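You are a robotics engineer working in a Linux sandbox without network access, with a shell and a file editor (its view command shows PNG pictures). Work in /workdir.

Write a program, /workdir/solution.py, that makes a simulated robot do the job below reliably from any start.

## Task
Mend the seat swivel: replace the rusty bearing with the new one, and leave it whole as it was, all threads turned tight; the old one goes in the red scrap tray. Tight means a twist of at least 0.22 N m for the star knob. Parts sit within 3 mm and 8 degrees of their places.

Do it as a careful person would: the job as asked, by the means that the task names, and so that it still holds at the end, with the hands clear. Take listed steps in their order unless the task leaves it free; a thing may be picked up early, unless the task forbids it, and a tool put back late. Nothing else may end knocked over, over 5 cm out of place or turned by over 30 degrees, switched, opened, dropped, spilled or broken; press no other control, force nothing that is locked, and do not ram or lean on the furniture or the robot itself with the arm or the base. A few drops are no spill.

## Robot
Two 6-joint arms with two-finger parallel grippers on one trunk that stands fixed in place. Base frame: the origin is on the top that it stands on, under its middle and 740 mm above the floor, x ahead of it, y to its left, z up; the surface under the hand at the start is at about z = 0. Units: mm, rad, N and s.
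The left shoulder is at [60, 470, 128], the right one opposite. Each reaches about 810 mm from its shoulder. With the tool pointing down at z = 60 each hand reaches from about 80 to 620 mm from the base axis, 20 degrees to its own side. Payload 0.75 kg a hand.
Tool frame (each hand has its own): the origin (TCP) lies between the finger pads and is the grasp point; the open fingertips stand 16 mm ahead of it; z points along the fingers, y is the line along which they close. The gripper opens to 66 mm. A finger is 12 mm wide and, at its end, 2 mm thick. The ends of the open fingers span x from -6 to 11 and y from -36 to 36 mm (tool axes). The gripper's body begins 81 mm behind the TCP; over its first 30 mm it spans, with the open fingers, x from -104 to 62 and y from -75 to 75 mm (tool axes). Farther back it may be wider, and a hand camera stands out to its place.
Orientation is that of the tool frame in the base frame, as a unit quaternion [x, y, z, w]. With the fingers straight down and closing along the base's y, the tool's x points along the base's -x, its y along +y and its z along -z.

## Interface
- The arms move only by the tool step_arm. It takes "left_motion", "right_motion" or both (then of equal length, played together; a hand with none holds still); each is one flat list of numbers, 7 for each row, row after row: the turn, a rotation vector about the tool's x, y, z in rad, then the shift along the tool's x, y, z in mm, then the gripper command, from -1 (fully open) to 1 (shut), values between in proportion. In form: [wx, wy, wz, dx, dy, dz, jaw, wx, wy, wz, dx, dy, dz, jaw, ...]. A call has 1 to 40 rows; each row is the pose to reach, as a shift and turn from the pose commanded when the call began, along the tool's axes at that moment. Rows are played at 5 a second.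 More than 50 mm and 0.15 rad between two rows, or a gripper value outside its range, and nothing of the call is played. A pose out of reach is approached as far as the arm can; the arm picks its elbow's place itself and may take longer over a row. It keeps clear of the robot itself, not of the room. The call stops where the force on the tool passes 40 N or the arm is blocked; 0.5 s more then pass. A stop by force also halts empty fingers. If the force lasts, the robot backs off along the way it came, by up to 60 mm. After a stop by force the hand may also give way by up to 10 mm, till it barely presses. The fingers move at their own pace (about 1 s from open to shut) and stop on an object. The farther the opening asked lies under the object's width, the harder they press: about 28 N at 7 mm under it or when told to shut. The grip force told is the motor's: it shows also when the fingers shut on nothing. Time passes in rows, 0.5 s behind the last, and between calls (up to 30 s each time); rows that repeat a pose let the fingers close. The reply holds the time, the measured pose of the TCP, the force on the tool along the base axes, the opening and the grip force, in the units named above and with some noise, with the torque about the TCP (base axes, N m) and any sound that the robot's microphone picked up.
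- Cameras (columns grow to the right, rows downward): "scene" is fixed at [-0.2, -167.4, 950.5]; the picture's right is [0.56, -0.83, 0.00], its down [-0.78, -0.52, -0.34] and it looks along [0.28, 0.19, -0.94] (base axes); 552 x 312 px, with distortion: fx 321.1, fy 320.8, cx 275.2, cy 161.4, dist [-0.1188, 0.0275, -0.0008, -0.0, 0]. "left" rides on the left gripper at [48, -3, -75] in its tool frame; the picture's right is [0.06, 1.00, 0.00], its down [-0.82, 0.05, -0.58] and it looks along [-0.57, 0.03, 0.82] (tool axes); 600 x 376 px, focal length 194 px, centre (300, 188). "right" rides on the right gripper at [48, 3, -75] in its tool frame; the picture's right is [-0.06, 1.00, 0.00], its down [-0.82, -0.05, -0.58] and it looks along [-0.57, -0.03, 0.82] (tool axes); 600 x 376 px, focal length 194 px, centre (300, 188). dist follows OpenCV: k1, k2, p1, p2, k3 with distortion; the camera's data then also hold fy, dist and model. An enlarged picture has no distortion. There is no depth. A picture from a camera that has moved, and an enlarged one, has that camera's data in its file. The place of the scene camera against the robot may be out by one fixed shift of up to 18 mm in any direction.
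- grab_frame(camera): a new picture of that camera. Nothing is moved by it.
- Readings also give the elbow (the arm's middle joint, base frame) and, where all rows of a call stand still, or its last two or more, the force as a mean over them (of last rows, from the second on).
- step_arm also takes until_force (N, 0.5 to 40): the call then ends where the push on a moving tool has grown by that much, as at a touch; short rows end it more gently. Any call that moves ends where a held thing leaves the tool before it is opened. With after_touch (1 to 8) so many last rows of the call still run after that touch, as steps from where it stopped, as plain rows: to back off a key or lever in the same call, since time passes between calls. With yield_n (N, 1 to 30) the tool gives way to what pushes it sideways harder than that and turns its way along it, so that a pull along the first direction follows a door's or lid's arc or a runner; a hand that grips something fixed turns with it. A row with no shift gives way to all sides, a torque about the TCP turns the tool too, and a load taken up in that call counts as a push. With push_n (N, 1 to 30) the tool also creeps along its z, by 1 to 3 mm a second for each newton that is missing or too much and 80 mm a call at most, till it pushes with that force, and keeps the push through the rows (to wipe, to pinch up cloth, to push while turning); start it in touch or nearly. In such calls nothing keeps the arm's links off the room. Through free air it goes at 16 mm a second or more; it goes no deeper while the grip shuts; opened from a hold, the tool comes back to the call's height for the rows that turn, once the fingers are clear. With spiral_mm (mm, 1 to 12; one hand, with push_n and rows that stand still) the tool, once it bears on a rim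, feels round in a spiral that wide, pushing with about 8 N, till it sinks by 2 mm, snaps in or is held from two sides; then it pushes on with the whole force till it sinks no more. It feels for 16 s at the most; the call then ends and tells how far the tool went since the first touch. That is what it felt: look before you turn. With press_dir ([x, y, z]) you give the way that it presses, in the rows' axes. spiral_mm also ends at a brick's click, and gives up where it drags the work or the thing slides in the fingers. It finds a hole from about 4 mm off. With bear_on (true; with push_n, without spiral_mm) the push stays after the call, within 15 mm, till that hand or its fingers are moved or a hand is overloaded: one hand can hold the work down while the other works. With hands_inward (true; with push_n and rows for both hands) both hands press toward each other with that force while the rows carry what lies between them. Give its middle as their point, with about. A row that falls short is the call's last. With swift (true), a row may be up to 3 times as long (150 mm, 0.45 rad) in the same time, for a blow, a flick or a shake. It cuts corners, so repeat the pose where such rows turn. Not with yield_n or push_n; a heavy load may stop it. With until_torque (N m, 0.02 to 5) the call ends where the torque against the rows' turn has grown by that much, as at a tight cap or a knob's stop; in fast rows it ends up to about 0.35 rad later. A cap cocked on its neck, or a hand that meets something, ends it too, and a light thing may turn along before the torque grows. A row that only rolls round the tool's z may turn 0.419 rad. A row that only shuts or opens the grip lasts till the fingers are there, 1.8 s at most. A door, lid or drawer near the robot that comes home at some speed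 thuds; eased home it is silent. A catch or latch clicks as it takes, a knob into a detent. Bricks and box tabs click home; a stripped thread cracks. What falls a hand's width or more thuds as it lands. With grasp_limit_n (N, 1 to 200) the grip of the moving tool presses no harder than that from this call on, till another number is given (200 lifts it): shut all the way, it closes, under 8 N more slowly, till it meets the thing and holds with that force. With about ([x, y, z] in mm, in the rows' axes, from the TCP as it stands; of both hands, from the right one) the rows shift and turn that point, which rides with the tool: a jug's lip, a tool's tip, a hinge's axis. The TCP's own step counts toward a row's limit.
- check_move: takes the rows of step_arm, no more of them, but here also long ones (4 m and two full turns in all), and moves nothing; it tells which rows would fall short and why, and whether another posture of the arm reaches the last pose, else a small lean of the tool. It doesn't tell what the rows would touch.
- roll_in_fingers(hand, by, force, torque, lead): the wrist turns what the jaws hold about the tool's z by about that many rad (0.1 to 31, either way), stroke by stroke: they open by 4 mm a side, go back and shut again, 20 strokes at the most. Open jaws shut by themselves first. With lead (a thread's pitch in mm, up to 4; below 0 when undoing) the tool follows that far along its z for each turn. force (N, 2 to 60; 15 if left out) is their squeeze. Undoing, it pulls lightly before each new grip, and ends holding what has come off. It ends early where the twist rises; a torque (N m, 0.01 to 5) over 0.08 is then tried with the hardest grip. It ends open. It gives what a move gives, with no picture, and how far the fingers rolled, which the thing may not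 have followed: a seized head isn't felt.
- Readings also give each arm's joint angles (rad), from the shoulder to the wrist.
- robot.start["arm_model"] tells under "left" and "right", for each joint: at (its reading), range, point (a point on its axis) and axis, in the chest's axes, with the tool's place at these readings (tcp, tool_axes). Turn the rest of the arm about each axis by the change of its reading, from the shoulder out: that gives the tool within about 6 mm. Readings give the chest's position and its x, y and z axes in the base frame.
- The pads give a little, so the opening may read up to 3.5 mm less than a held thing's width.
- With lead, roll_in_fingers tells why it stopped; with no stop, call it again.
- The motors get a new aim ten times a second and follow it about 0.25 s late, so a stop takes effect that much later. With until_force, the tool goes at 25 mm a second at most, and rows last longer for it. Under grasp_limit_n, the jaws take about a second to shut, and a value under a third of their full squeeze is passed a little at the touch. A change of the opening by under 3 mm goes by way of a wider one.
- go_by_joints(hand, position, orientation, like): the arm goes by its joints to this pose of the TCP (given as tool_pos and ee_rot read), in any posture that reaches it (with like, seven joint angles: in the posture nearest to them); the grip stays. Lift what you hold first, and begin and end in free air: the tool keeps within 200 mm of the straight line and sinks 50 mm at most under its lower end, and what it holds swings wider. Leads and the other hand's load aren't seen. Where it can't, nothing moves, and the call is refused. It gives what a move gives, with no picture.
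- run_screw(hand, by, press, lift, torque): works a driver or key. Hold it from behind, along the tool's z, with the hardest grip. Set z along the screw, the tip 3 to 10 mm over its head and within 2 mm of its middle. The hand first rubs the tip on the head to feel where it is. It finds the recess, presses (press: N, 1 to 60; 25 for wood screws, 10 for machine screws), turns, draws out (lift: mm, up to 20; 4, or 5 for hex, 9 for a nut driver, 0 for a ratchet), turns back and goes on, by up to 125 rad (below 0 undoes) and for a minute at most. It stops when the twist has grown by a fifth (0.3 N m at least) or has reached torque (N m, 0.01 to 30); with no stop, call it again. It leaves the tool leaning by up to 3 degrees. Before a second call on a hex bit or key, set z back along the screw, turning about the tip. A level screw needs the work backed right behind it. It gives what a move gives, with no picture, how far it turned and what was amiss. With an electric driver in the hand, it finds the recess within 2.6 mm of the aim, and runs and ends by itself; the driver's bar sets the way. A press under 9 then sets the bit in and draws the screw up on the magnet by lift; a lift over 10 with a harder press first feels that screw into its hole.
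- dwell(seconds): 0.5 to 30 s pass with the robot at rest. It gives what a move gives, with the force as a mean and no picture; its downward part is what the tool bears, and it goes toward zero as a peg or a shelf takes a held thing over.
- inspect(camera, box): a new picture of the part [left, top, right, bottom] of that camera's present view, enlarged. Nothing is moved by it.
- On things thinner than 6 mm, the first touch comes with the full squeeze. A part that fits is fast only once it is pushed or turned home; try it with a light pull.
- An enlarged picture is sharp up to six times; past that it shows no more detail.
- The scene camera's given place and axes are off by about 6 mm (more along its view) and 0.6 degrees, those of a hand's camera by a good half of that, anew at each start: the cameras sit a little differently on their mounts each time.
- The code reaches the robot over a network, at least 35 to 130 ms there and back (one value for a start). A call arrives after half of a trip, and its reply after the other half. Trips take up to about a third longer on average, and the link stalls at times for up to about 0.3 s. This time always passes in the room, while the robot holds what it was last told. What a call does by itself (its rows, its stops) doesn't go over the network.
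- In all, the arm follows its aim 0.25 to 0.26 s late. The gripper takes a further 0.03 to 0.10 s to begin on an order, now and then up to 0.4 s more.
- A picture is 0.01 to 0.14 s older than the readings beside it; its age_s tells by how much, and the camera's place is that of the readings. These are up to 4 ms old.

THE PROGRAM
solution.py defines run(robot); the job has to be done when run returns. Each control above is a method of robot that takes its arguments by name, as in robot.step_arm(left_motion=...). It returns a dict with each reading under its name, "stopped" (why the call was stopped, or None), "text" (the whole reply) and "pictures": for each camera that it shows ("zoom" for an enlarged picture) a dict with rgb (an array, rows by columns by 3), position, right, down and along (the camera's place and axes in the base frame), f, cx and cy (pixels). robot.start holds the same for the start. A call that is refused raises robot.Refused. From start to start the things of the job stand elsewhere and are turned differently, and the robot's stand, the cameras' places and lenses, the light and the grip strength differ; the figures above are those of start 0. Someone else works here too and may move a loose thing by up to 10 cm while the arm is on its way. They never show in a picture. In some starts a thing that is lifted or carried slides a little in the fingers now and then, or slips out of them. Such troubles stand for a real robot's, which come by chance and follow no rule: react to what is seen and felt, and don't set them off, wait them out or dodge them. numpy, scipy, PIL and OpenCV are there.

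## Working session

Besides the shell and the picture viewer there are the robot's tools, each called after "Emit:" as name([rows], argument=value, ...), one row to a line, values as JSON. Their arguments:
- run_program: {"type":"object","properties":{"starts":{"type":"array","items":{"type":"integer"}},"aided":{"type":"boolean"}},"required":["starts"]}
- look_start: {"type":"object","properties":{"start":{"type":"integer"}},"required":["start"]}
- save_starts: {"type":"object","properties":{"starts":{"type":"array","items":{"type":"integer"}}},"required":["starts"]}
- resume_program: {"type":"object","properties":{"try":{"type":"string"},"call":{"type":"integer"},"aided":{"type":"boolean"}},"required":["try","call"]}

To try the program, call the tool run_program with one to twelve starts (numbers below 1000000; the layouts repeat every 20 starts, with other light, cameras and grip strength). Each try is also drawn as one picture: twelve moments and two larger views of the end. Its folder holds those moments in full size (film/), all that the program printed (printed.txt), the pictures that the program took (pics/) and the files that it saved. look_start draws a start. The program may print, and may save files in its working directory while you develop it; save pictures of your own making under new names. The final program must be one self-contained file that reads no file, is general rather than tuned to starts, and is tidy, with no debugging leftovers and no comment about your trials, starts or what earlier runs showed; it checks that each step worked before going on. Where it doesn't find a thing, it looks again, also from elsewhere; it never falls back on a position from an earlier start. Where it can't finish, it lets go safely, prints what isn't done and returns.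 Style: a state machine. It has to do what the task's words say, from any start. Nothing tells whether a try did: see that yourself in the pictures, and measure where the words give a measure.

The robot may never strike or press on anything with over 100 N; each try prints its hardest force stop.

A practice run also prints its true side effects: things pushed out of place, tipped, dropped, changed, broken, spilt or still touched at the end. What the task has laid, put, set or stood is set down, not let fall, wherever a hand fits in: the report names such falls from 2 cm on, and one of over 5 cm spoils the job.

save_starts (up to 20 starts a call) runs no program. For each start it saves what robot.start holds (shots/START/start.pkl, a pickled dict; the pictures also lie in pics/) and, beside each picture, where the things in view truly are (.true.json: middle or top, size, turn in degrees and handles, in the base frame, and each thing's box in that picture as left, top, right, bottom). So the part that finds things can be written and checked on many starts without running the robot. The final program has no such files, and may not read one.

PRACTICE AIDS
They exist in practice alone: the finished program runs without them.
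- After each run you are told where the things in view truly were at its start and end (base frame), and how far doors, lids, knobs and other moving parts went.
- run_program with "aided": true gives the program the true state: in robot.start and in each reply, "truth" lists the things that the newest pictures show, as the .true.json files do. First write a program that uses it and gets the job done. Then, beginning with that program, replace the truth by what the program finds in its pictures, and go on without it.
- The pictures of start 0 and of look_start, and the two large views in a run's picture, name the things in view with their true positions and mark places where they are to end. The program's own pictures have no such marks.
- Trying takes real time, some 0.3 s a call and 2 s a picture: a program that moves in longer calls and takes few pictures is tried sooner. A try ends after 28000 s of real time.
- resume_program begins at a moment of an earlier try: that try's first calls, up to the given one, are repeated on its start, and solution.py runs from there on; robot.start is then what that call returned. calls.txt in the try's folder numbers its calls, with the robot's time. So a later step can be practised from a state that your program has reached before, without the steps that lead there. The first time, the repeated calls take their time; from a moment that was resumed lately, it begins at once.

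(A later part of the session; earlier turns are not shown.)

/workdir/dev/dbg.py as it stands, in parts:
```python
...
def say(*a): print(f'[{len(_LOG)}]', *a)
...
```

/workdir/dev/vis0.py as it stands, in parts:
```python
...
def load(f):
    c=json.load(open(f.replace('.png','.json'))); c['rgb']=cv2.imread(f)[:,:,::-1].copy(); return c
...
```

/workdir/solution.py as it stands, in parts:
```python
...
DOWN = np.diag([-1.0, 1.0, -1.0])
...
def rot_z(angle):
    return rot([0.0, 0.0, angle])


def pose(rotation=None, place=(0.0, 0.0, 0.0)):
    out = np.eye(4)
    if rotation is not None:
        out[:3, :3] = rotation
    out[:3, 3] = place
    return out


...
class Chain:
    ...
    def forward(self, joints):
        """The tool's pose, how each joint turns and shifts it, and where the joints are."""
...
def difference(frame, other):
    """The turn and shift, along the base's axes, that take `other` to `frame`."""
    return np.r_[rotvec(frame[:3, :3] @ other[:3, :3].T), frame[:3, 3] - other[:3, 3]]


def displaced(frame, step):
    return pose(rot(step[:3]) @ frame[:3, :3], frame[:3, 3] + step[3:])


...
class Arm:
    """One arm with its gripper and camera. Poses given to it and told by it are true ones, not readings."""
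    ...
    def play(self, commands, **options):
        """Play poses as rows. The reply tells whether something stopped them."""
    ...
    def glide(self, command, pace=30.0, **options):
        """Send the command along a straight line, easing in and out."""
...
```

View /workdir/v/m.png

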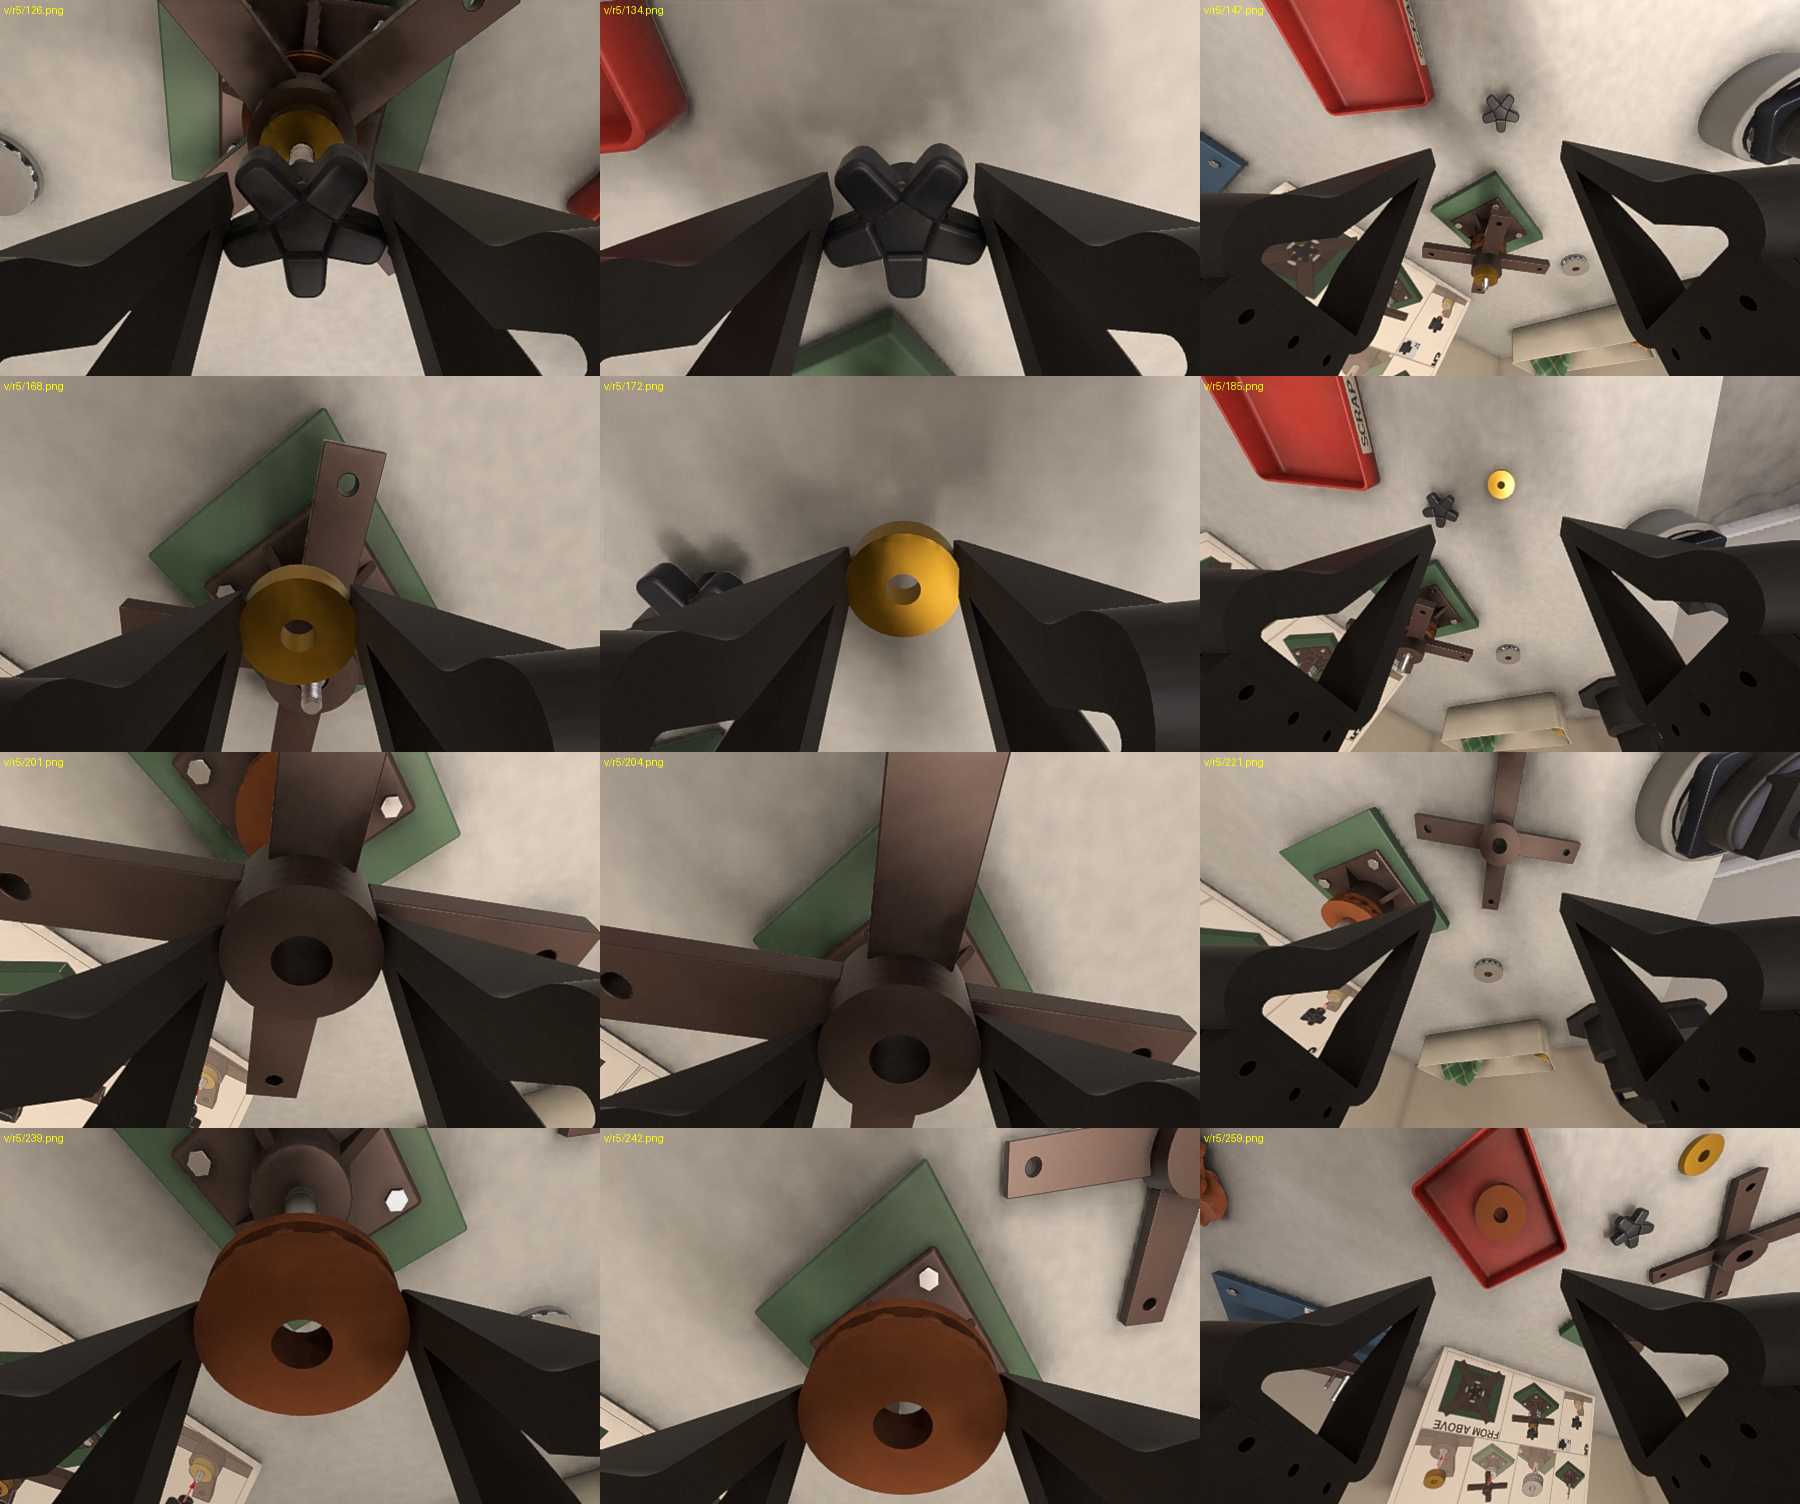

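View /workdir/v/m2.png

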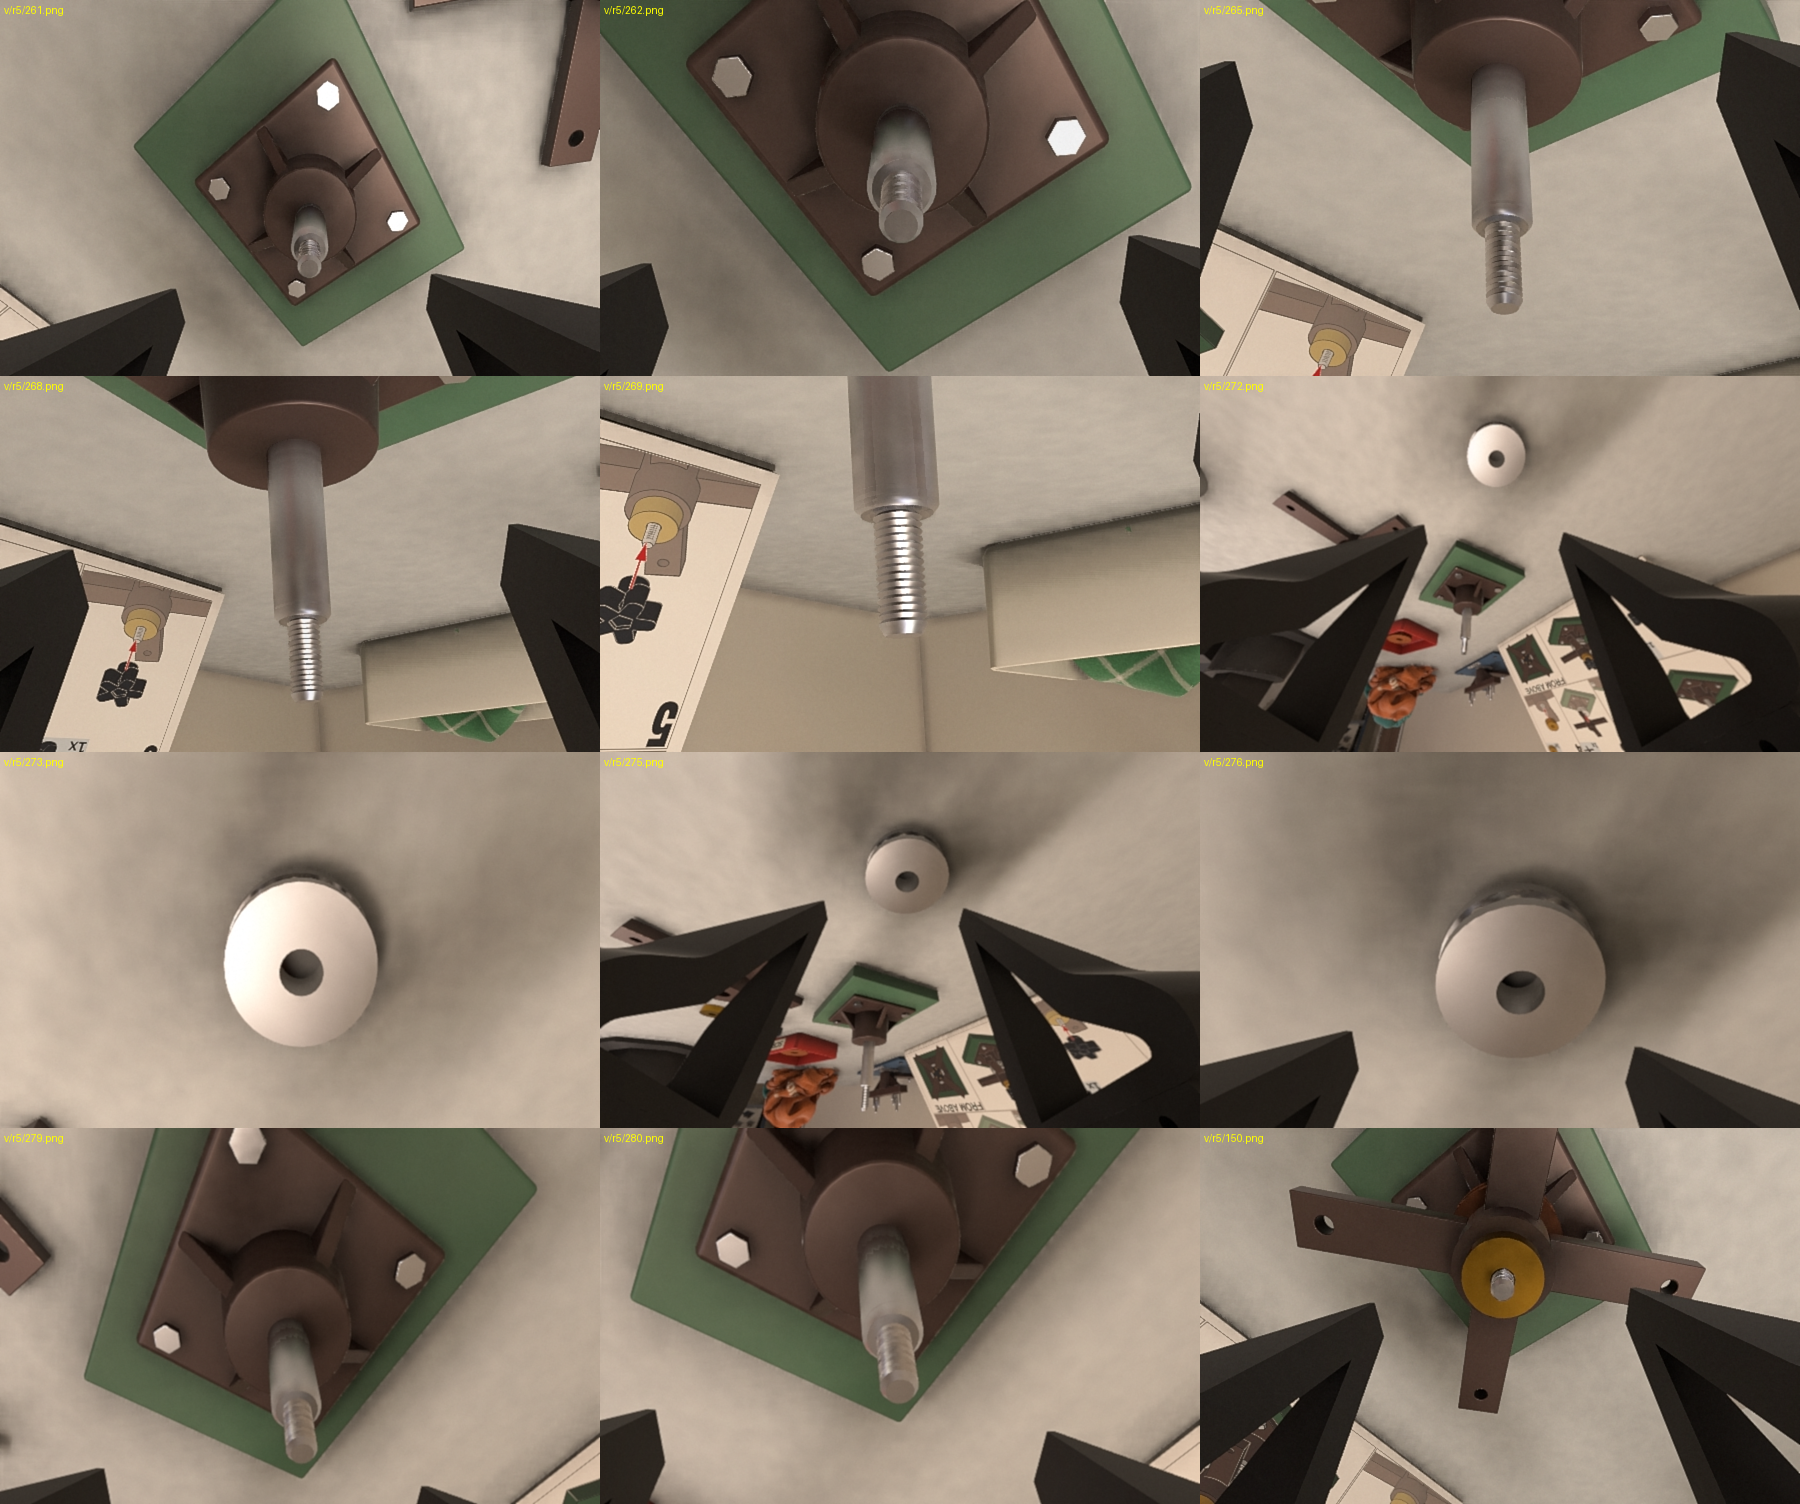

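```bash
cd /workdir && cat > dev/creep.py <<'EOF'
import sys, pickle, glob
import numpy as np
np.set_printoptions(precision=1, suppress=True, linewidth=200)
d = glob.glob(f'/workdir/runs/{sys.argv[1]}*')[0]
L = pickle.load(open(d + '/log.pkl', 'rb'))['log']
print(L[4][2].keys())
prev=None
for n,(nm,kw,r) in enumerate(L,1):
    if 'right_tool_pos' not in r: print(n,nm,'no readings'); continue
    p=np.array(r['right_tool_pos']); j=np.array(r['right_joint angles'])
    still = nm!='step_arm' or 'right_motion' not in kw or np.abs(np.array(kw['right_motion']).reshape(-1,7)[:,:6]).max()<1e-9
    if prev is not None and still and 130<n<270: print(n,nm,round(r['time']-prev[2],2),p-prev[0],1e3*(j-prev[1]))
    prev=p,j,r['time']
EOF
python dev/creep.py 005 | head -70; grep servo runs/005_start0/printed.txt | tail -50
```

```text
dict_keys(['stopped', 'text', '2.36 times; it has an f, cx and cy of its own', 'pictures'])
1 inspect no readings
2 inspect no readings
5 inspect no readings
7 inspect no readings
8 inspect no readings
10 inspect no readings
11 inspect no readings
15 inspect no readings
27 inspect no readings
28 inspect no readings
43 inspect no readings
57 inspect no readings
74 inspect no readings
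75 inspect no readings
92 inspect no readings
103 inspect no readings
117 inspect no readings
118 inspect no readings
126 inspect no readings
127 grab_frame no readings
130 inspect no readings
131 inspect no readings
134 inspect no readings
141 inspect no readings
142 step_arm 1.5 [-0.4  0.1 -0.1] [ 0.  0.  0.  0.  3.  0. -2.]
143 inspect no readings
145 inspect no readings
147 grab_frame no readings
149 inspect no readings
150 inspect no readings
152 inspect no readings
161 inspect no readings
162 step_arm 1.6 [-0.4 -0.7 -3.4] [ 0.  0.  0. 12. -4. -7.  0.]
163 inspect no readings
165 inspect no readings
166 grab_frame no readings
168 inspect no readings
169 inspect no readings
172 inspect no readings
179 inspect no readings
180 step_arm 1.4 [ 7.4 -2.9  0. ] [-17.  -2.   0.   2. -14.   2.   2.]
181 inspect no readings
183 inspect no readings
185 grab_frame no readings
187 inspect no readings
188 inspect no readings
191 inspect no readings
196 inspect no readings
197 step_arm 2.0 [0.7 1.6 0.3] [  0.   2.   0.   0.   1. -10.  -1.]
198 inspect no readings
201 inspect no readings
202 grab_frame no readings
204 inspect no readings
205 inspect no readings
208 inspect no readings
215 inspect no readings
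216 step_arm 1.5 [ 0.4 -0.7 -0.9] [ 0.  0.  0.  2. -7.  2.  5.]
217 inspect no readings
219 inspect no readings
221 grab_frame no readings
223 inspect no readings
224 inspect no readings
227 inspect no readings
234 inspect no readings
235 step_arm 1.4 [0. 0. 0.] [0. 0. 0. 0. 0. 1. 0.]
236 inspect no readings
239 inspect no readings
240 grab_frame no readings
242 inspect no readings
[45]    servo [ 0.  0.  0. -3.  6. -5.] kick [ 0.  0.  0. -6.  0. -2.] moved [  0.  -2. -10.  -4.  11.   0.] miss [0.02 0.2  0.27] [-1.01 -0.93 -5.57]
[46]    servo [ 0.  0. 18.  2. -9. -5.] kick [ 0.  0.  1.  6. -2. -1.] moved [ 0.  2.  5.  0. -4. -5.] miss [ 0.11  0.12 -0.06] [-0.71 -0.72 -3.67]
[47]    servo [ 0.  0. 12.  0. -6.  0.] kick [0. 0. 3. 0. 0. 0.] moved [ 0.  0. 23.  2. -9. -5.] miss [ 0.79 -0.33 -0.32] [0.82 0.93 3.17]
[48]    servo [  0.   0. -11.   0.   3.   6.] kick [  0.   0. -10.   0.   4.   1.] moved [  0.   0. -13.   2.   2.   7.] miss [ 0.21 -0.12  0.01] [ 0.19 -0.29 -0.46]
[58]    servo [  0. -11.   0.   0.   5.  18.] kick [  0. -25.   0.   0.   7.   0.] moved [  0. -27.   0.   0.  14.  19.] miss [-0.3   0.19  0.05] [ 0.94  1.63 -8.44]
[59]    servo [ 0. 15.  0.  0. -8.  0.] kick [ 0. 14.  0.  0.  0.  0.] moved [ 0.  2.  0.  0. -4.  0.] miss [-0.46  0.35  0.05] [ 0.37  0.92 -7.91]
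[60]    servo [ 0. 15.  0.  0. -4.  0.] kick [0. 5. 0. 0. 0. 0.] moved [ 0. 14.  9. -2. -8.  0.] miss [ 0.2  -0.09  0.03] [0.01 0.67 2.1 ]
[61]    servo [ 0.  0.  0.  2. -3.  0.] kick [ 0.  0.  0.  2. -4.  0.] moved [ 0.  2. -2.  7. -2.  0.] miss [-0.11 -0.26 -0.06] [ 0.47 -0.59  2.46]
[62]    servo [ 0.  0. -8. -4.  9.  0.] kick [  0.   0. -10.  -2.   7.   0.] moved [  0.   2. -16.  -2.   9.   0.] miss [-0.21 -0.19  0.04] [ 0.2  -1.11 -1.22]
[63]    servo [ 0.  0.  0. -4.  4.  0.] kick [0. 0. 0. 0. 0. 0.] moved [  0.   0. -10.  -5.  12.   0.] miss [0.03 0.06 0.06] [-0.43 -0.32 -4.17]
[64]    servo [  0.   0.  14.   0. -10.   0.] kick [0. 0. 0. 0. 0. 0.] moved [  0.   0.   7.   0. -11.   0.] miss [-0.14  0.21  0.05] [-1.   -0.94 -1.94]
[65]    servo [0. 0. 0. 2. 7. 0.] kick [0. 0. 0. 6. 6. 0.] moved [ 0.  1.  0.  0. 13.  0.] miss [ 0.54 -0.24 -0.02] [ 0.13  1.32 -0.62]
[76]    servo [  0.  -9.   0.  -2. -11.  19.] kick [  0. -25.   0.  -7.  -0.   0.] moved [  0. -18.   2. -10. -14.  25.] miss [-0.18  0.83  0.37] [-1.49 -0.13 -4.39]
[77]    servo [ 0.  0. 15.  6. -8. -6.] kick [ 0.  0.  3.  0. -3.  0.] moved [  0.  -1.  14.   3. -10.   0.] miss [-0.01  0.5   0.35] [-0.6   0.28 -0.98]
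[78]    servo [ 0.  0.  0.  3.  0. -6.] kick [ 0.  0.  0.  0.  0. -1.] moved [ 0. -2.  3.  0. -2. -6.] miss [-0.01  0.49  0.03] [-0.81  0.38  0.01]
[79]    servo [0. 0. 0. 5. 0. 0.] kick [0. 0. 0. 1. 0. 0.] moved [ 0.  0. -5. 11.  7. -7.] miss [-0.31 -0.18 -0.46] [ 1.62 -0.14 -1.56]
[80]    servo [ 0.  0.  0. -7. -3.  8.] kick [ 0.  0.  0. -2.  0.  0.] moved [ 0.  0.  3.  0. -9.  6.] miss [-0.64  0.14 -0.23] [ 0.65 -1.27 -1.01]
[81]    servo [ 0.  0.  0. -6.  4.  4.] kick [ 0.  0.  0. -1.  1.  0.] moved [  0.   0.   0. -12.   2.   5.] miss [-0.1   0.58  0.19] [-0.91  0.46 -1.08]
[82]    servo [ 0.  0.  0.  5.  0. -3.] kick [ 0.  0.  0.  2.  0. -5.] moved [ 0. -2.  0.  1.  7. -5.] miss [ 0.15  0.33 -0.12] [ 0.05  1.4  -1.63]
[83]    servo [ 0.  0.  0.  4. -6.  3.] kick [0. 0. 0. 1. 0. 4.] moved [ 0.  0. -1.  7.  0.  0.] miss [-0.07  0.08 -0.13] [ 1.38  0.54 -1.89]
[93]    servo [ 0. 11.  0. -5.  3. 21.] kick [ 0. 16.  0. -5.  7.  0.] moved [  0.   9.   9. -10.  -1.  24.] miss [0.23 0.29 0.32] [-0.64  1.38  1.64]
[94]    servo [ 0.  0.  0.  6. -4. -5.] kick [ 0.  0.  0.  2. -7. -3.] moved [ 0.  2.  0.  7. -4. -5.] miss [-0.16  0.19 -0.1 ] [0.11 0.32 1.8 ]
[104]    servo [  0.   0. -27.  -5.  30.  20.] kick [  0.   0. -17.  -6.   7.   0.] moved [  0.   0. -37. -12.  32.  19.] miss [0.08 0.62 0.07] [-1.74 -0.2  -3.63]
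[105]    servo [ 0.  0. 12.  7. -5.  0.] kick [ 0.  0.  8.  0. -5.  0.] moved [ 0.  0. -4.  2.  3.  7.] miss [0.07 0.46 0.4 ] [-1.53 -0.29 -4.02]
[106]    servo [ 0.  0. 13.  6. -6. -7.] kick [ 0.  0.  3.  1. -1.  0.] moved [ 0.  0. 20. 14. -9. -4.] miss [ 0.19 -0.43  0.04] [ 1.36 -0.67  1.69]
[107]    servo [ 0.  0.  0. -7.  0. -2.] kick [0. 0. 0. 0. 0. 0.] moved [ 0.  0.  3. -6. -1.  0.] miss [ 0.5  -0.26  0.05] [0.93 0.5  2.85]
[108]    servo [  0.   0. -10.  -2.   4.   0.] kick [  0.   0. -11.   0.   4.   0.] moved [  0.   0. -10.  -1.   5.  -8.] miss [ 0.1  -0.03 -0.27] [ 0.36 -0.12 -0.53]
[119]    servo [ 0.  0.  0.  0. -2. 44.] kick [ 0.  0.  0.  0. -0.  0.] moved [ 0. -2. -1.  0. -4. 45.] miss [0.31 0.36 0.14] [-0.16 -0.28  1.57]
[153]    servo [ -4.   0.  52.   7. -50.   2.] kick [-0.  0.  0.  2.  0.  5.] moved [ -6.   0.  47.  10. -47.   7.] miss [-0.03  0.02  0.29] [-0.44 -0.5  -1.31]
[154]    servo [ 0.  0.  0.  0.  3. -5.] kick [ 0.  0.  0.  0.  7. -1.] moved [ 0.  0.  7.  0. -2.  0.] miss [ 0.15 -0.26  0.29] [0.51 0.3  0.78]
[155]    servo [ 0.  0.  0. -1. -3. -5.] kick [ 0.  0.  0. -4. -7. -1.] moved [  0.   6. -10.  -3.   0.  -9.] miss [ 0.06  0.09 -0.22] [-1.5  -0.63  1.2 ]
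[156]    servo [0. 0. 0. 5. 6. 4.] kick [0. 0. 0. 5. 7. 3.] moved [ 0.  1.  3.  3. 10.  6.] miss [ 0.65 -0.62  0.04] [0.7  1.25 2.27]
[157]    servo [ 0.  0. -7.  0.  0.  0.] kick [  0.   0. -15.   0.   0.   0.] moved [  0.  -1. -16.   4.   4.   0.] miss [ 0.   -0.24  0.05] [-0.16 -1.34 -2.89]
[158]    servo [ 0.  0.  9. -3. -4.  0.] kick [ 0.  0.  9. -3.  0.  0.] moved [ 0.  1. 14. -2. -4.  0.] miss [ 0.6  -0.53  0.03] [0.73 0.66 1.98]
[159]    servo [ 0.  0. -6. -1.  0.  0.] kick [  0.   0. -13.   0.   0.   0.] moved [  0.   0. -14.  -2.   2.   0.] miss [-0.23 -0.09 -0.04] [-0.77 -1.67 -3.1 ]
[160]    servo [ 0.  0.  9. -1.  0.  0.] kick [ 0.  0. 10. -1.  0.  0.] moved [ 0.  0. -1. -1.  4.  0.] miss [ 0.09 -0.17 -0.03] [-0.89 -0.56 -2.71]
[190]    servo [-3.  0. 16.  0. -7.  5.] kick [-0.  0.  0.  0.  0.  0.] moved [-3.  0. 18.  0. -9.  8.] miss [0.16 0.09 0.36] [ 0.09 -0.08  0.28]
[192]    servo [  0.   0.  51.  -1. -61.  -6.] kick [ 0.  0.  2. -5. -2. -3.] moved [ -4.   0.  55.  -1. -61. -12.] miss [-0.05  0.4  -0.43] [-0.95  2.09  1.81]
[193]    servo [ 0.  0.  0. 10. -6.  5.] kick [ 0.  0.  0.  7. -0.  0.] moved [  0.   0.   4.  10. -10.   5.] miss [-0.72  0.1   0.11] [0.28 0.   3.08]
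[194]    servo [  0.   0. -11.  -2.  13.  -2.] kick [  0.   0. -10.  -7.   3.  -6.] moved [ 0.  0. -9. -5. 15. -5.] miss [-0.19  0.17 -0.25] [0.18 1.13 0.43]
[195]    servo [ 0.  0.  0.  2. -5.  4.] kick [ 0.  0.  0.  4. -5.  3.] moved [ 0.  0. -5.  2.  0.  5.] miss [-0.46  0.13  0.  ] [-0.26 -0.18 -0.84]
[200]    servo [  0. -21.   0.   3.  -6.   0.] kick [  0. -17.   0.   5.  -7.   0.] moved [  0. -17. -13.   5.  -2.   0.] miss [-0.51  0.04  0.05] [ 0.23 -1.19 -1.24]
[226]    servo [ -1.   0.  18.   0. -10.   4.] kick [-0.  0.  0.  0.  0.  0.] moved [ 0.  3. 12.  0. -4.  3.] miss [ 0.16  0.02 -0.09] [ 0.41 -0.17 -0.1 ]
[228]    servo [  0.   0.  53.  -1. -66.   0.] kick [ 0.  0.  0. -5.  0.  0.] moved [  0.   2.  63.  -1. -75.   4.] miss [-0.3   0.54  0.06] [0.33 1.22 3.43]
[229]    servo [  0.   0. -12.   2.  11.   0.] kick [ 0.  0. -8.  7.  0.  0.] moved [ 0.  0. -7.  8.  9. -4.] miss [-0.46  0.16  0.03] [1.18 0.8  1.56]
[230]    servo [ 0.  0.  0. -3. -6.  0.] kick [ 0.  0.  0. -1. -7.  0.] moved [ 0.  0. -6. -5. -5.  0.] miss [-0.79  0.65  0.06] [-0.63 -0.69 -0.01]
[231]    servo [0. 0. 0. 0. 5. 0.] kick [0. 0. 0. 0. 7. 0.] moved [0. 0. 0. 0. 0. 5.] miss [-0.79  0.64  0.21] [-0.73 -0.79 -0.01]
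[232]    servo [ 0.  0.  0.  0.  6. -3.] kick [ 0.  0.  0.  0.  1. -1.] moved [ 0.  0. -1. -3. 14.  0.] miss [-0.03  0.31  0.24] [0.12 1.69 0.12]
[233]    servo [ 0.  0.  0.  4. -7. -5.] kick [ 0.  0.  0.  2.  0. -1.] moved [  0.   0.   0.   5.  -5. -10.] miss [-0.42  0.33 -0.2 ] [ 0.2  -0.02 -0.14]
[238]    servo [  0. -32.   0.   5.  -4.  -3.] kick [ 0. -0.  0.  7. -7. -5.] moved [  0. -22.  -9.   8.  -2.  -5.] miss [-0.03 -0.29 -0.24] [ 0.06 -1.34  2.54]
```

```bash
cd /workdir && cat > dev/e5.py <<'EOF'
def run(robot):
    M = Arm(robot, 'right')
    out = np.array([349, -11, 0.]) - M.chain.shoulder
    T = pose(rot_z(np.arctan2(out[1], out[0])) @ DOWN, [349, -11, 175])
    M.glide(T)
    def step(dq, rest=1, name=''):
        j = M.joints; p = M.read
        way = difference(M.chain.forward(M.aim + dq)[0], M.chain.forward(M.aim)[0])
        M.play([displaced(M.command, way)] * (1 + rest))
        say(name, np.round(1e3 * dq, 1), 'moved', np.round(1e3 * (M.joints - j)), 'aim-q', np.round(1e3 * (M.aim - M.joints)), 'dp', (M.read - p)[:3, 3])
    for k in range(4): step(np.zeros(6), 1, 'still')
    for k in range(6): step(np.eye(6)[5] * 1e-4 * (-1) ** k, 1, 'tiny')
    for j in (5, 4, 3, 2, 0):
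        for s in (1, -1):
            for k in range(9): step(np.eye(6)[j] * 0.003 * s, 1, 'ramp')
    for s in (1, -1):
        for k in range(9): step(np.eye(6)[1] * 0.007 * s, 1, 'ramp')
    for k in range(3):
        for s in (1, -1):
            step(np.array([0, 0, 20, 0, -20, 10]) * 1e-3 * s, 1, 'jump'); step(np.zeros(6), 6, 'rest'); step(np.eye(6)[5] * 1e-4 * s, 1, 'tiny')
RESUME=None
EOF
cat src/[a-e]_*.py dev/e5.py dev/dbg.py > solution.py
```

```text
(no output)
```

Emit:
run_program(starts=[0])

```text
start 0: the program ran to its end; ended at 139 s after 137 calls; force stops 0; side effects: none; picture: runs/006_start0/film.png
truly, at the start (base frame, mm): new bearing middle [274.0, 179.0, 8.0], turned -180.0 degrees; seat spider middle [349.0, -11.0, 86.0], turned -90.0 degrees; brass collar middle [349.0, -11.0, 105.0], turned -90.0 degrees; star knob middle [349.0, -12.0, 121.0], turned -90.0 degrees; rusty bearing middle [349.0, -11.0, 64.0], turned -90.0 degrees; scrap top [315.0, -278.0, 4.0], turned -117.0 degrees; red scrap tray middle [315.0, -278.0, 15.0], turned -117.0 degrees; swivel stand middle [349.0, -11.0, 60.0], turned -90.0 degrees; leaflet middle [645.0, -19.0, 133.0], turned -88.0 degrees
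truly, at the end (base frame, mm): new bearing middle [274.0, 179.0, 8.0], turned -180.0 degrees; seat spider middle [349.0, -11.0, 86.0], turned -90.0 degrees; brass collar middle [349.0, -11.0, 105.0], turned -90.0 degrees; star knob middle [349.0, -12.0, 121.0], turned -90.0 degrees; rusty bearing middle [349.0, -11.0, 64.0], turned -90.0 degrees; scrap top [315.0, -278.0, 4.0], turned -117.0 degrees; swivel stand middle [349.0, -11.0, 60.0], turned -90.0 degrees; leaflet middle [645.0, -19.0, 133.0], turned -88.0 degrees; red scrap tray middle [315.0, -278.0, 15.0], turned -117.0 degrees
.] aim-q [ -3. -40.  22.   2. -15.  -1.] dp [-0.4 -0.4  2.1]
[119] ramp [-0. -7. -0. -0. -0. -0.] moved [  0. -21.  17.   0. -14.   0.] aim-q [ -3. -26.   5.   2.  -1.  -1.] dp [ 0.1 -0.3  6.1]
[120] jump [  0.   0.  20.   0. -20.  10.] moved [-1.  0.  0.  0. -2.  5.] aim-q [ -2. -26.  25.   2. -19.   4.] dp [0.1 0.2 0.2]
[121] rest [0. 0. 0. 0. 0. 0.] moved [0. 0. 0. 0. 0. 0.] aim-q [ -2. -26.  25.   2. -19.   4.] dp [0.1 0.1 0.3]
[122] tiny [0.  0.  0.  0.  0.  0.1] moved [0. 0. 0. 0. 0. 0.] aim-q [ -2. -26.  25.   2. -19.   4.] dp [-0.1  0.   0. ]
[123] jump [ -0.  -0. -20.  -0.  20. -10.] moved [  0.  -2. -12.   0.  11.   0.] aim-q [ -2. -24.  17.   2. -10.  -6.] dp [-0.1 -0.2  4.1]
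[124] rest [0. 0. 0. 0. 0. 0.] moved [ 0.  0. -2.  0.  0.  0.] aim-q [ -2. -24.  19.   2. -10.  -6.] dp [ 0.  -0.3  0.6]
[125] tiny [-0.  -0.  -0.  -0.  -0.  -0.1] moved [0. 0. 0. 0. 0. 0.] aim-q [ -2. -24.  19.   2. -10.  -6.] dp [0.1 0.  0.3]
[126] jump [  0.   0.  20.   0. -20.  10.] moved [  0.   0.  11.   0. -12.   4.] aim-q [ -2. -24.  28.   2. -18.   0.] dp [ 0.8  1.2 -3.4]
[127] rest [0. 0. 0. 0. 0. 0.] moved [0. 0. 0. 0. 0. 0.] aim-q [ -2. -24.  28.   2. -18.   0.] dp [0.  0.  0.2]
[128] tiny [0.  0.  0.  0.  0.  0.1] moved [ 0.  0. -2. -1.  0.  0.] aim-q [ -2. -24.  30.   3. -18.   0.] dp [ 0.1 -0.1  0.1]
[129] jump [ -0.  -0. -20.  -0.  20. -10.] moved [  0.  -1. -25.   0.  22.  -9.] aim-q [ -2. -23.  35.   3. -20.  -1.] dp [-0.7 -1.2  8.2]
[130] rest [0. 0. 0. 0. 0. 0.] moved [ 0.  0. -1.  0.  2.  0.] aim-q [ -2. -23.  36.   3. -22.  -1.] dp [0.1 0.  0.2]
[131] tiny [-0.  -0.  -0.  -0.  -0.  -0.1] moved [0. 0. 0. 0. 0. 0.] aim-q [ -2. -23.  36.   3. -22.  -1.] dp [0.  0.1 0.1]
[132] jump [  0.   0.  20.   0. -20.  10.] moved [  0.   1.  28.   0. -28.   7.] aim-q [ -2. -24.  28.   3. -14.   2.] dp [ 1.2  1.4 -9.1]
[133] rest [0. 0. 0. 0. 0. 0.] moved [0. 0. 1. 0. 0. 0.] aim-q [ -2. -24.  27.   3. -14.   2.] dp [ 0.   0.  -0.1]
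[134] tiny [0.  0.  0.  0.  0.  0.1] moved [ 0.  0.  0. -2.  0.  0.] aim-q [ -2. -24.  27.   5. -14.   2.] dp [-0.1 -0.1  0. ]
[135] jump [ -0.  -0. -20.  -0.  20. -10.] moved [  0.  -1. -15.   0.  19.  -7.] aim-q [ -2. -23.  22.   5. -13.  -1.] dp [-0.8 -1.6  5.5]
[136] rest [0. 0. 0. 0. 0. 0.] moved [ 0.  0. -4.  0.  2.  0.] aim-q [ -2. -23.  26.   5. -15.  -1.] dp [0.1 0.1 1.1]
[137] tiny [-0.  -0.  -0.  -0.  -0.  -0.1] moved [ 0.  0. -2.  0.  0.  0.] aim-q [ -2. -23.  28.   5. -15.  -1.] dp [0.1 0.  0.2]
real 119 cpu 1 calls 137 pics 0
```

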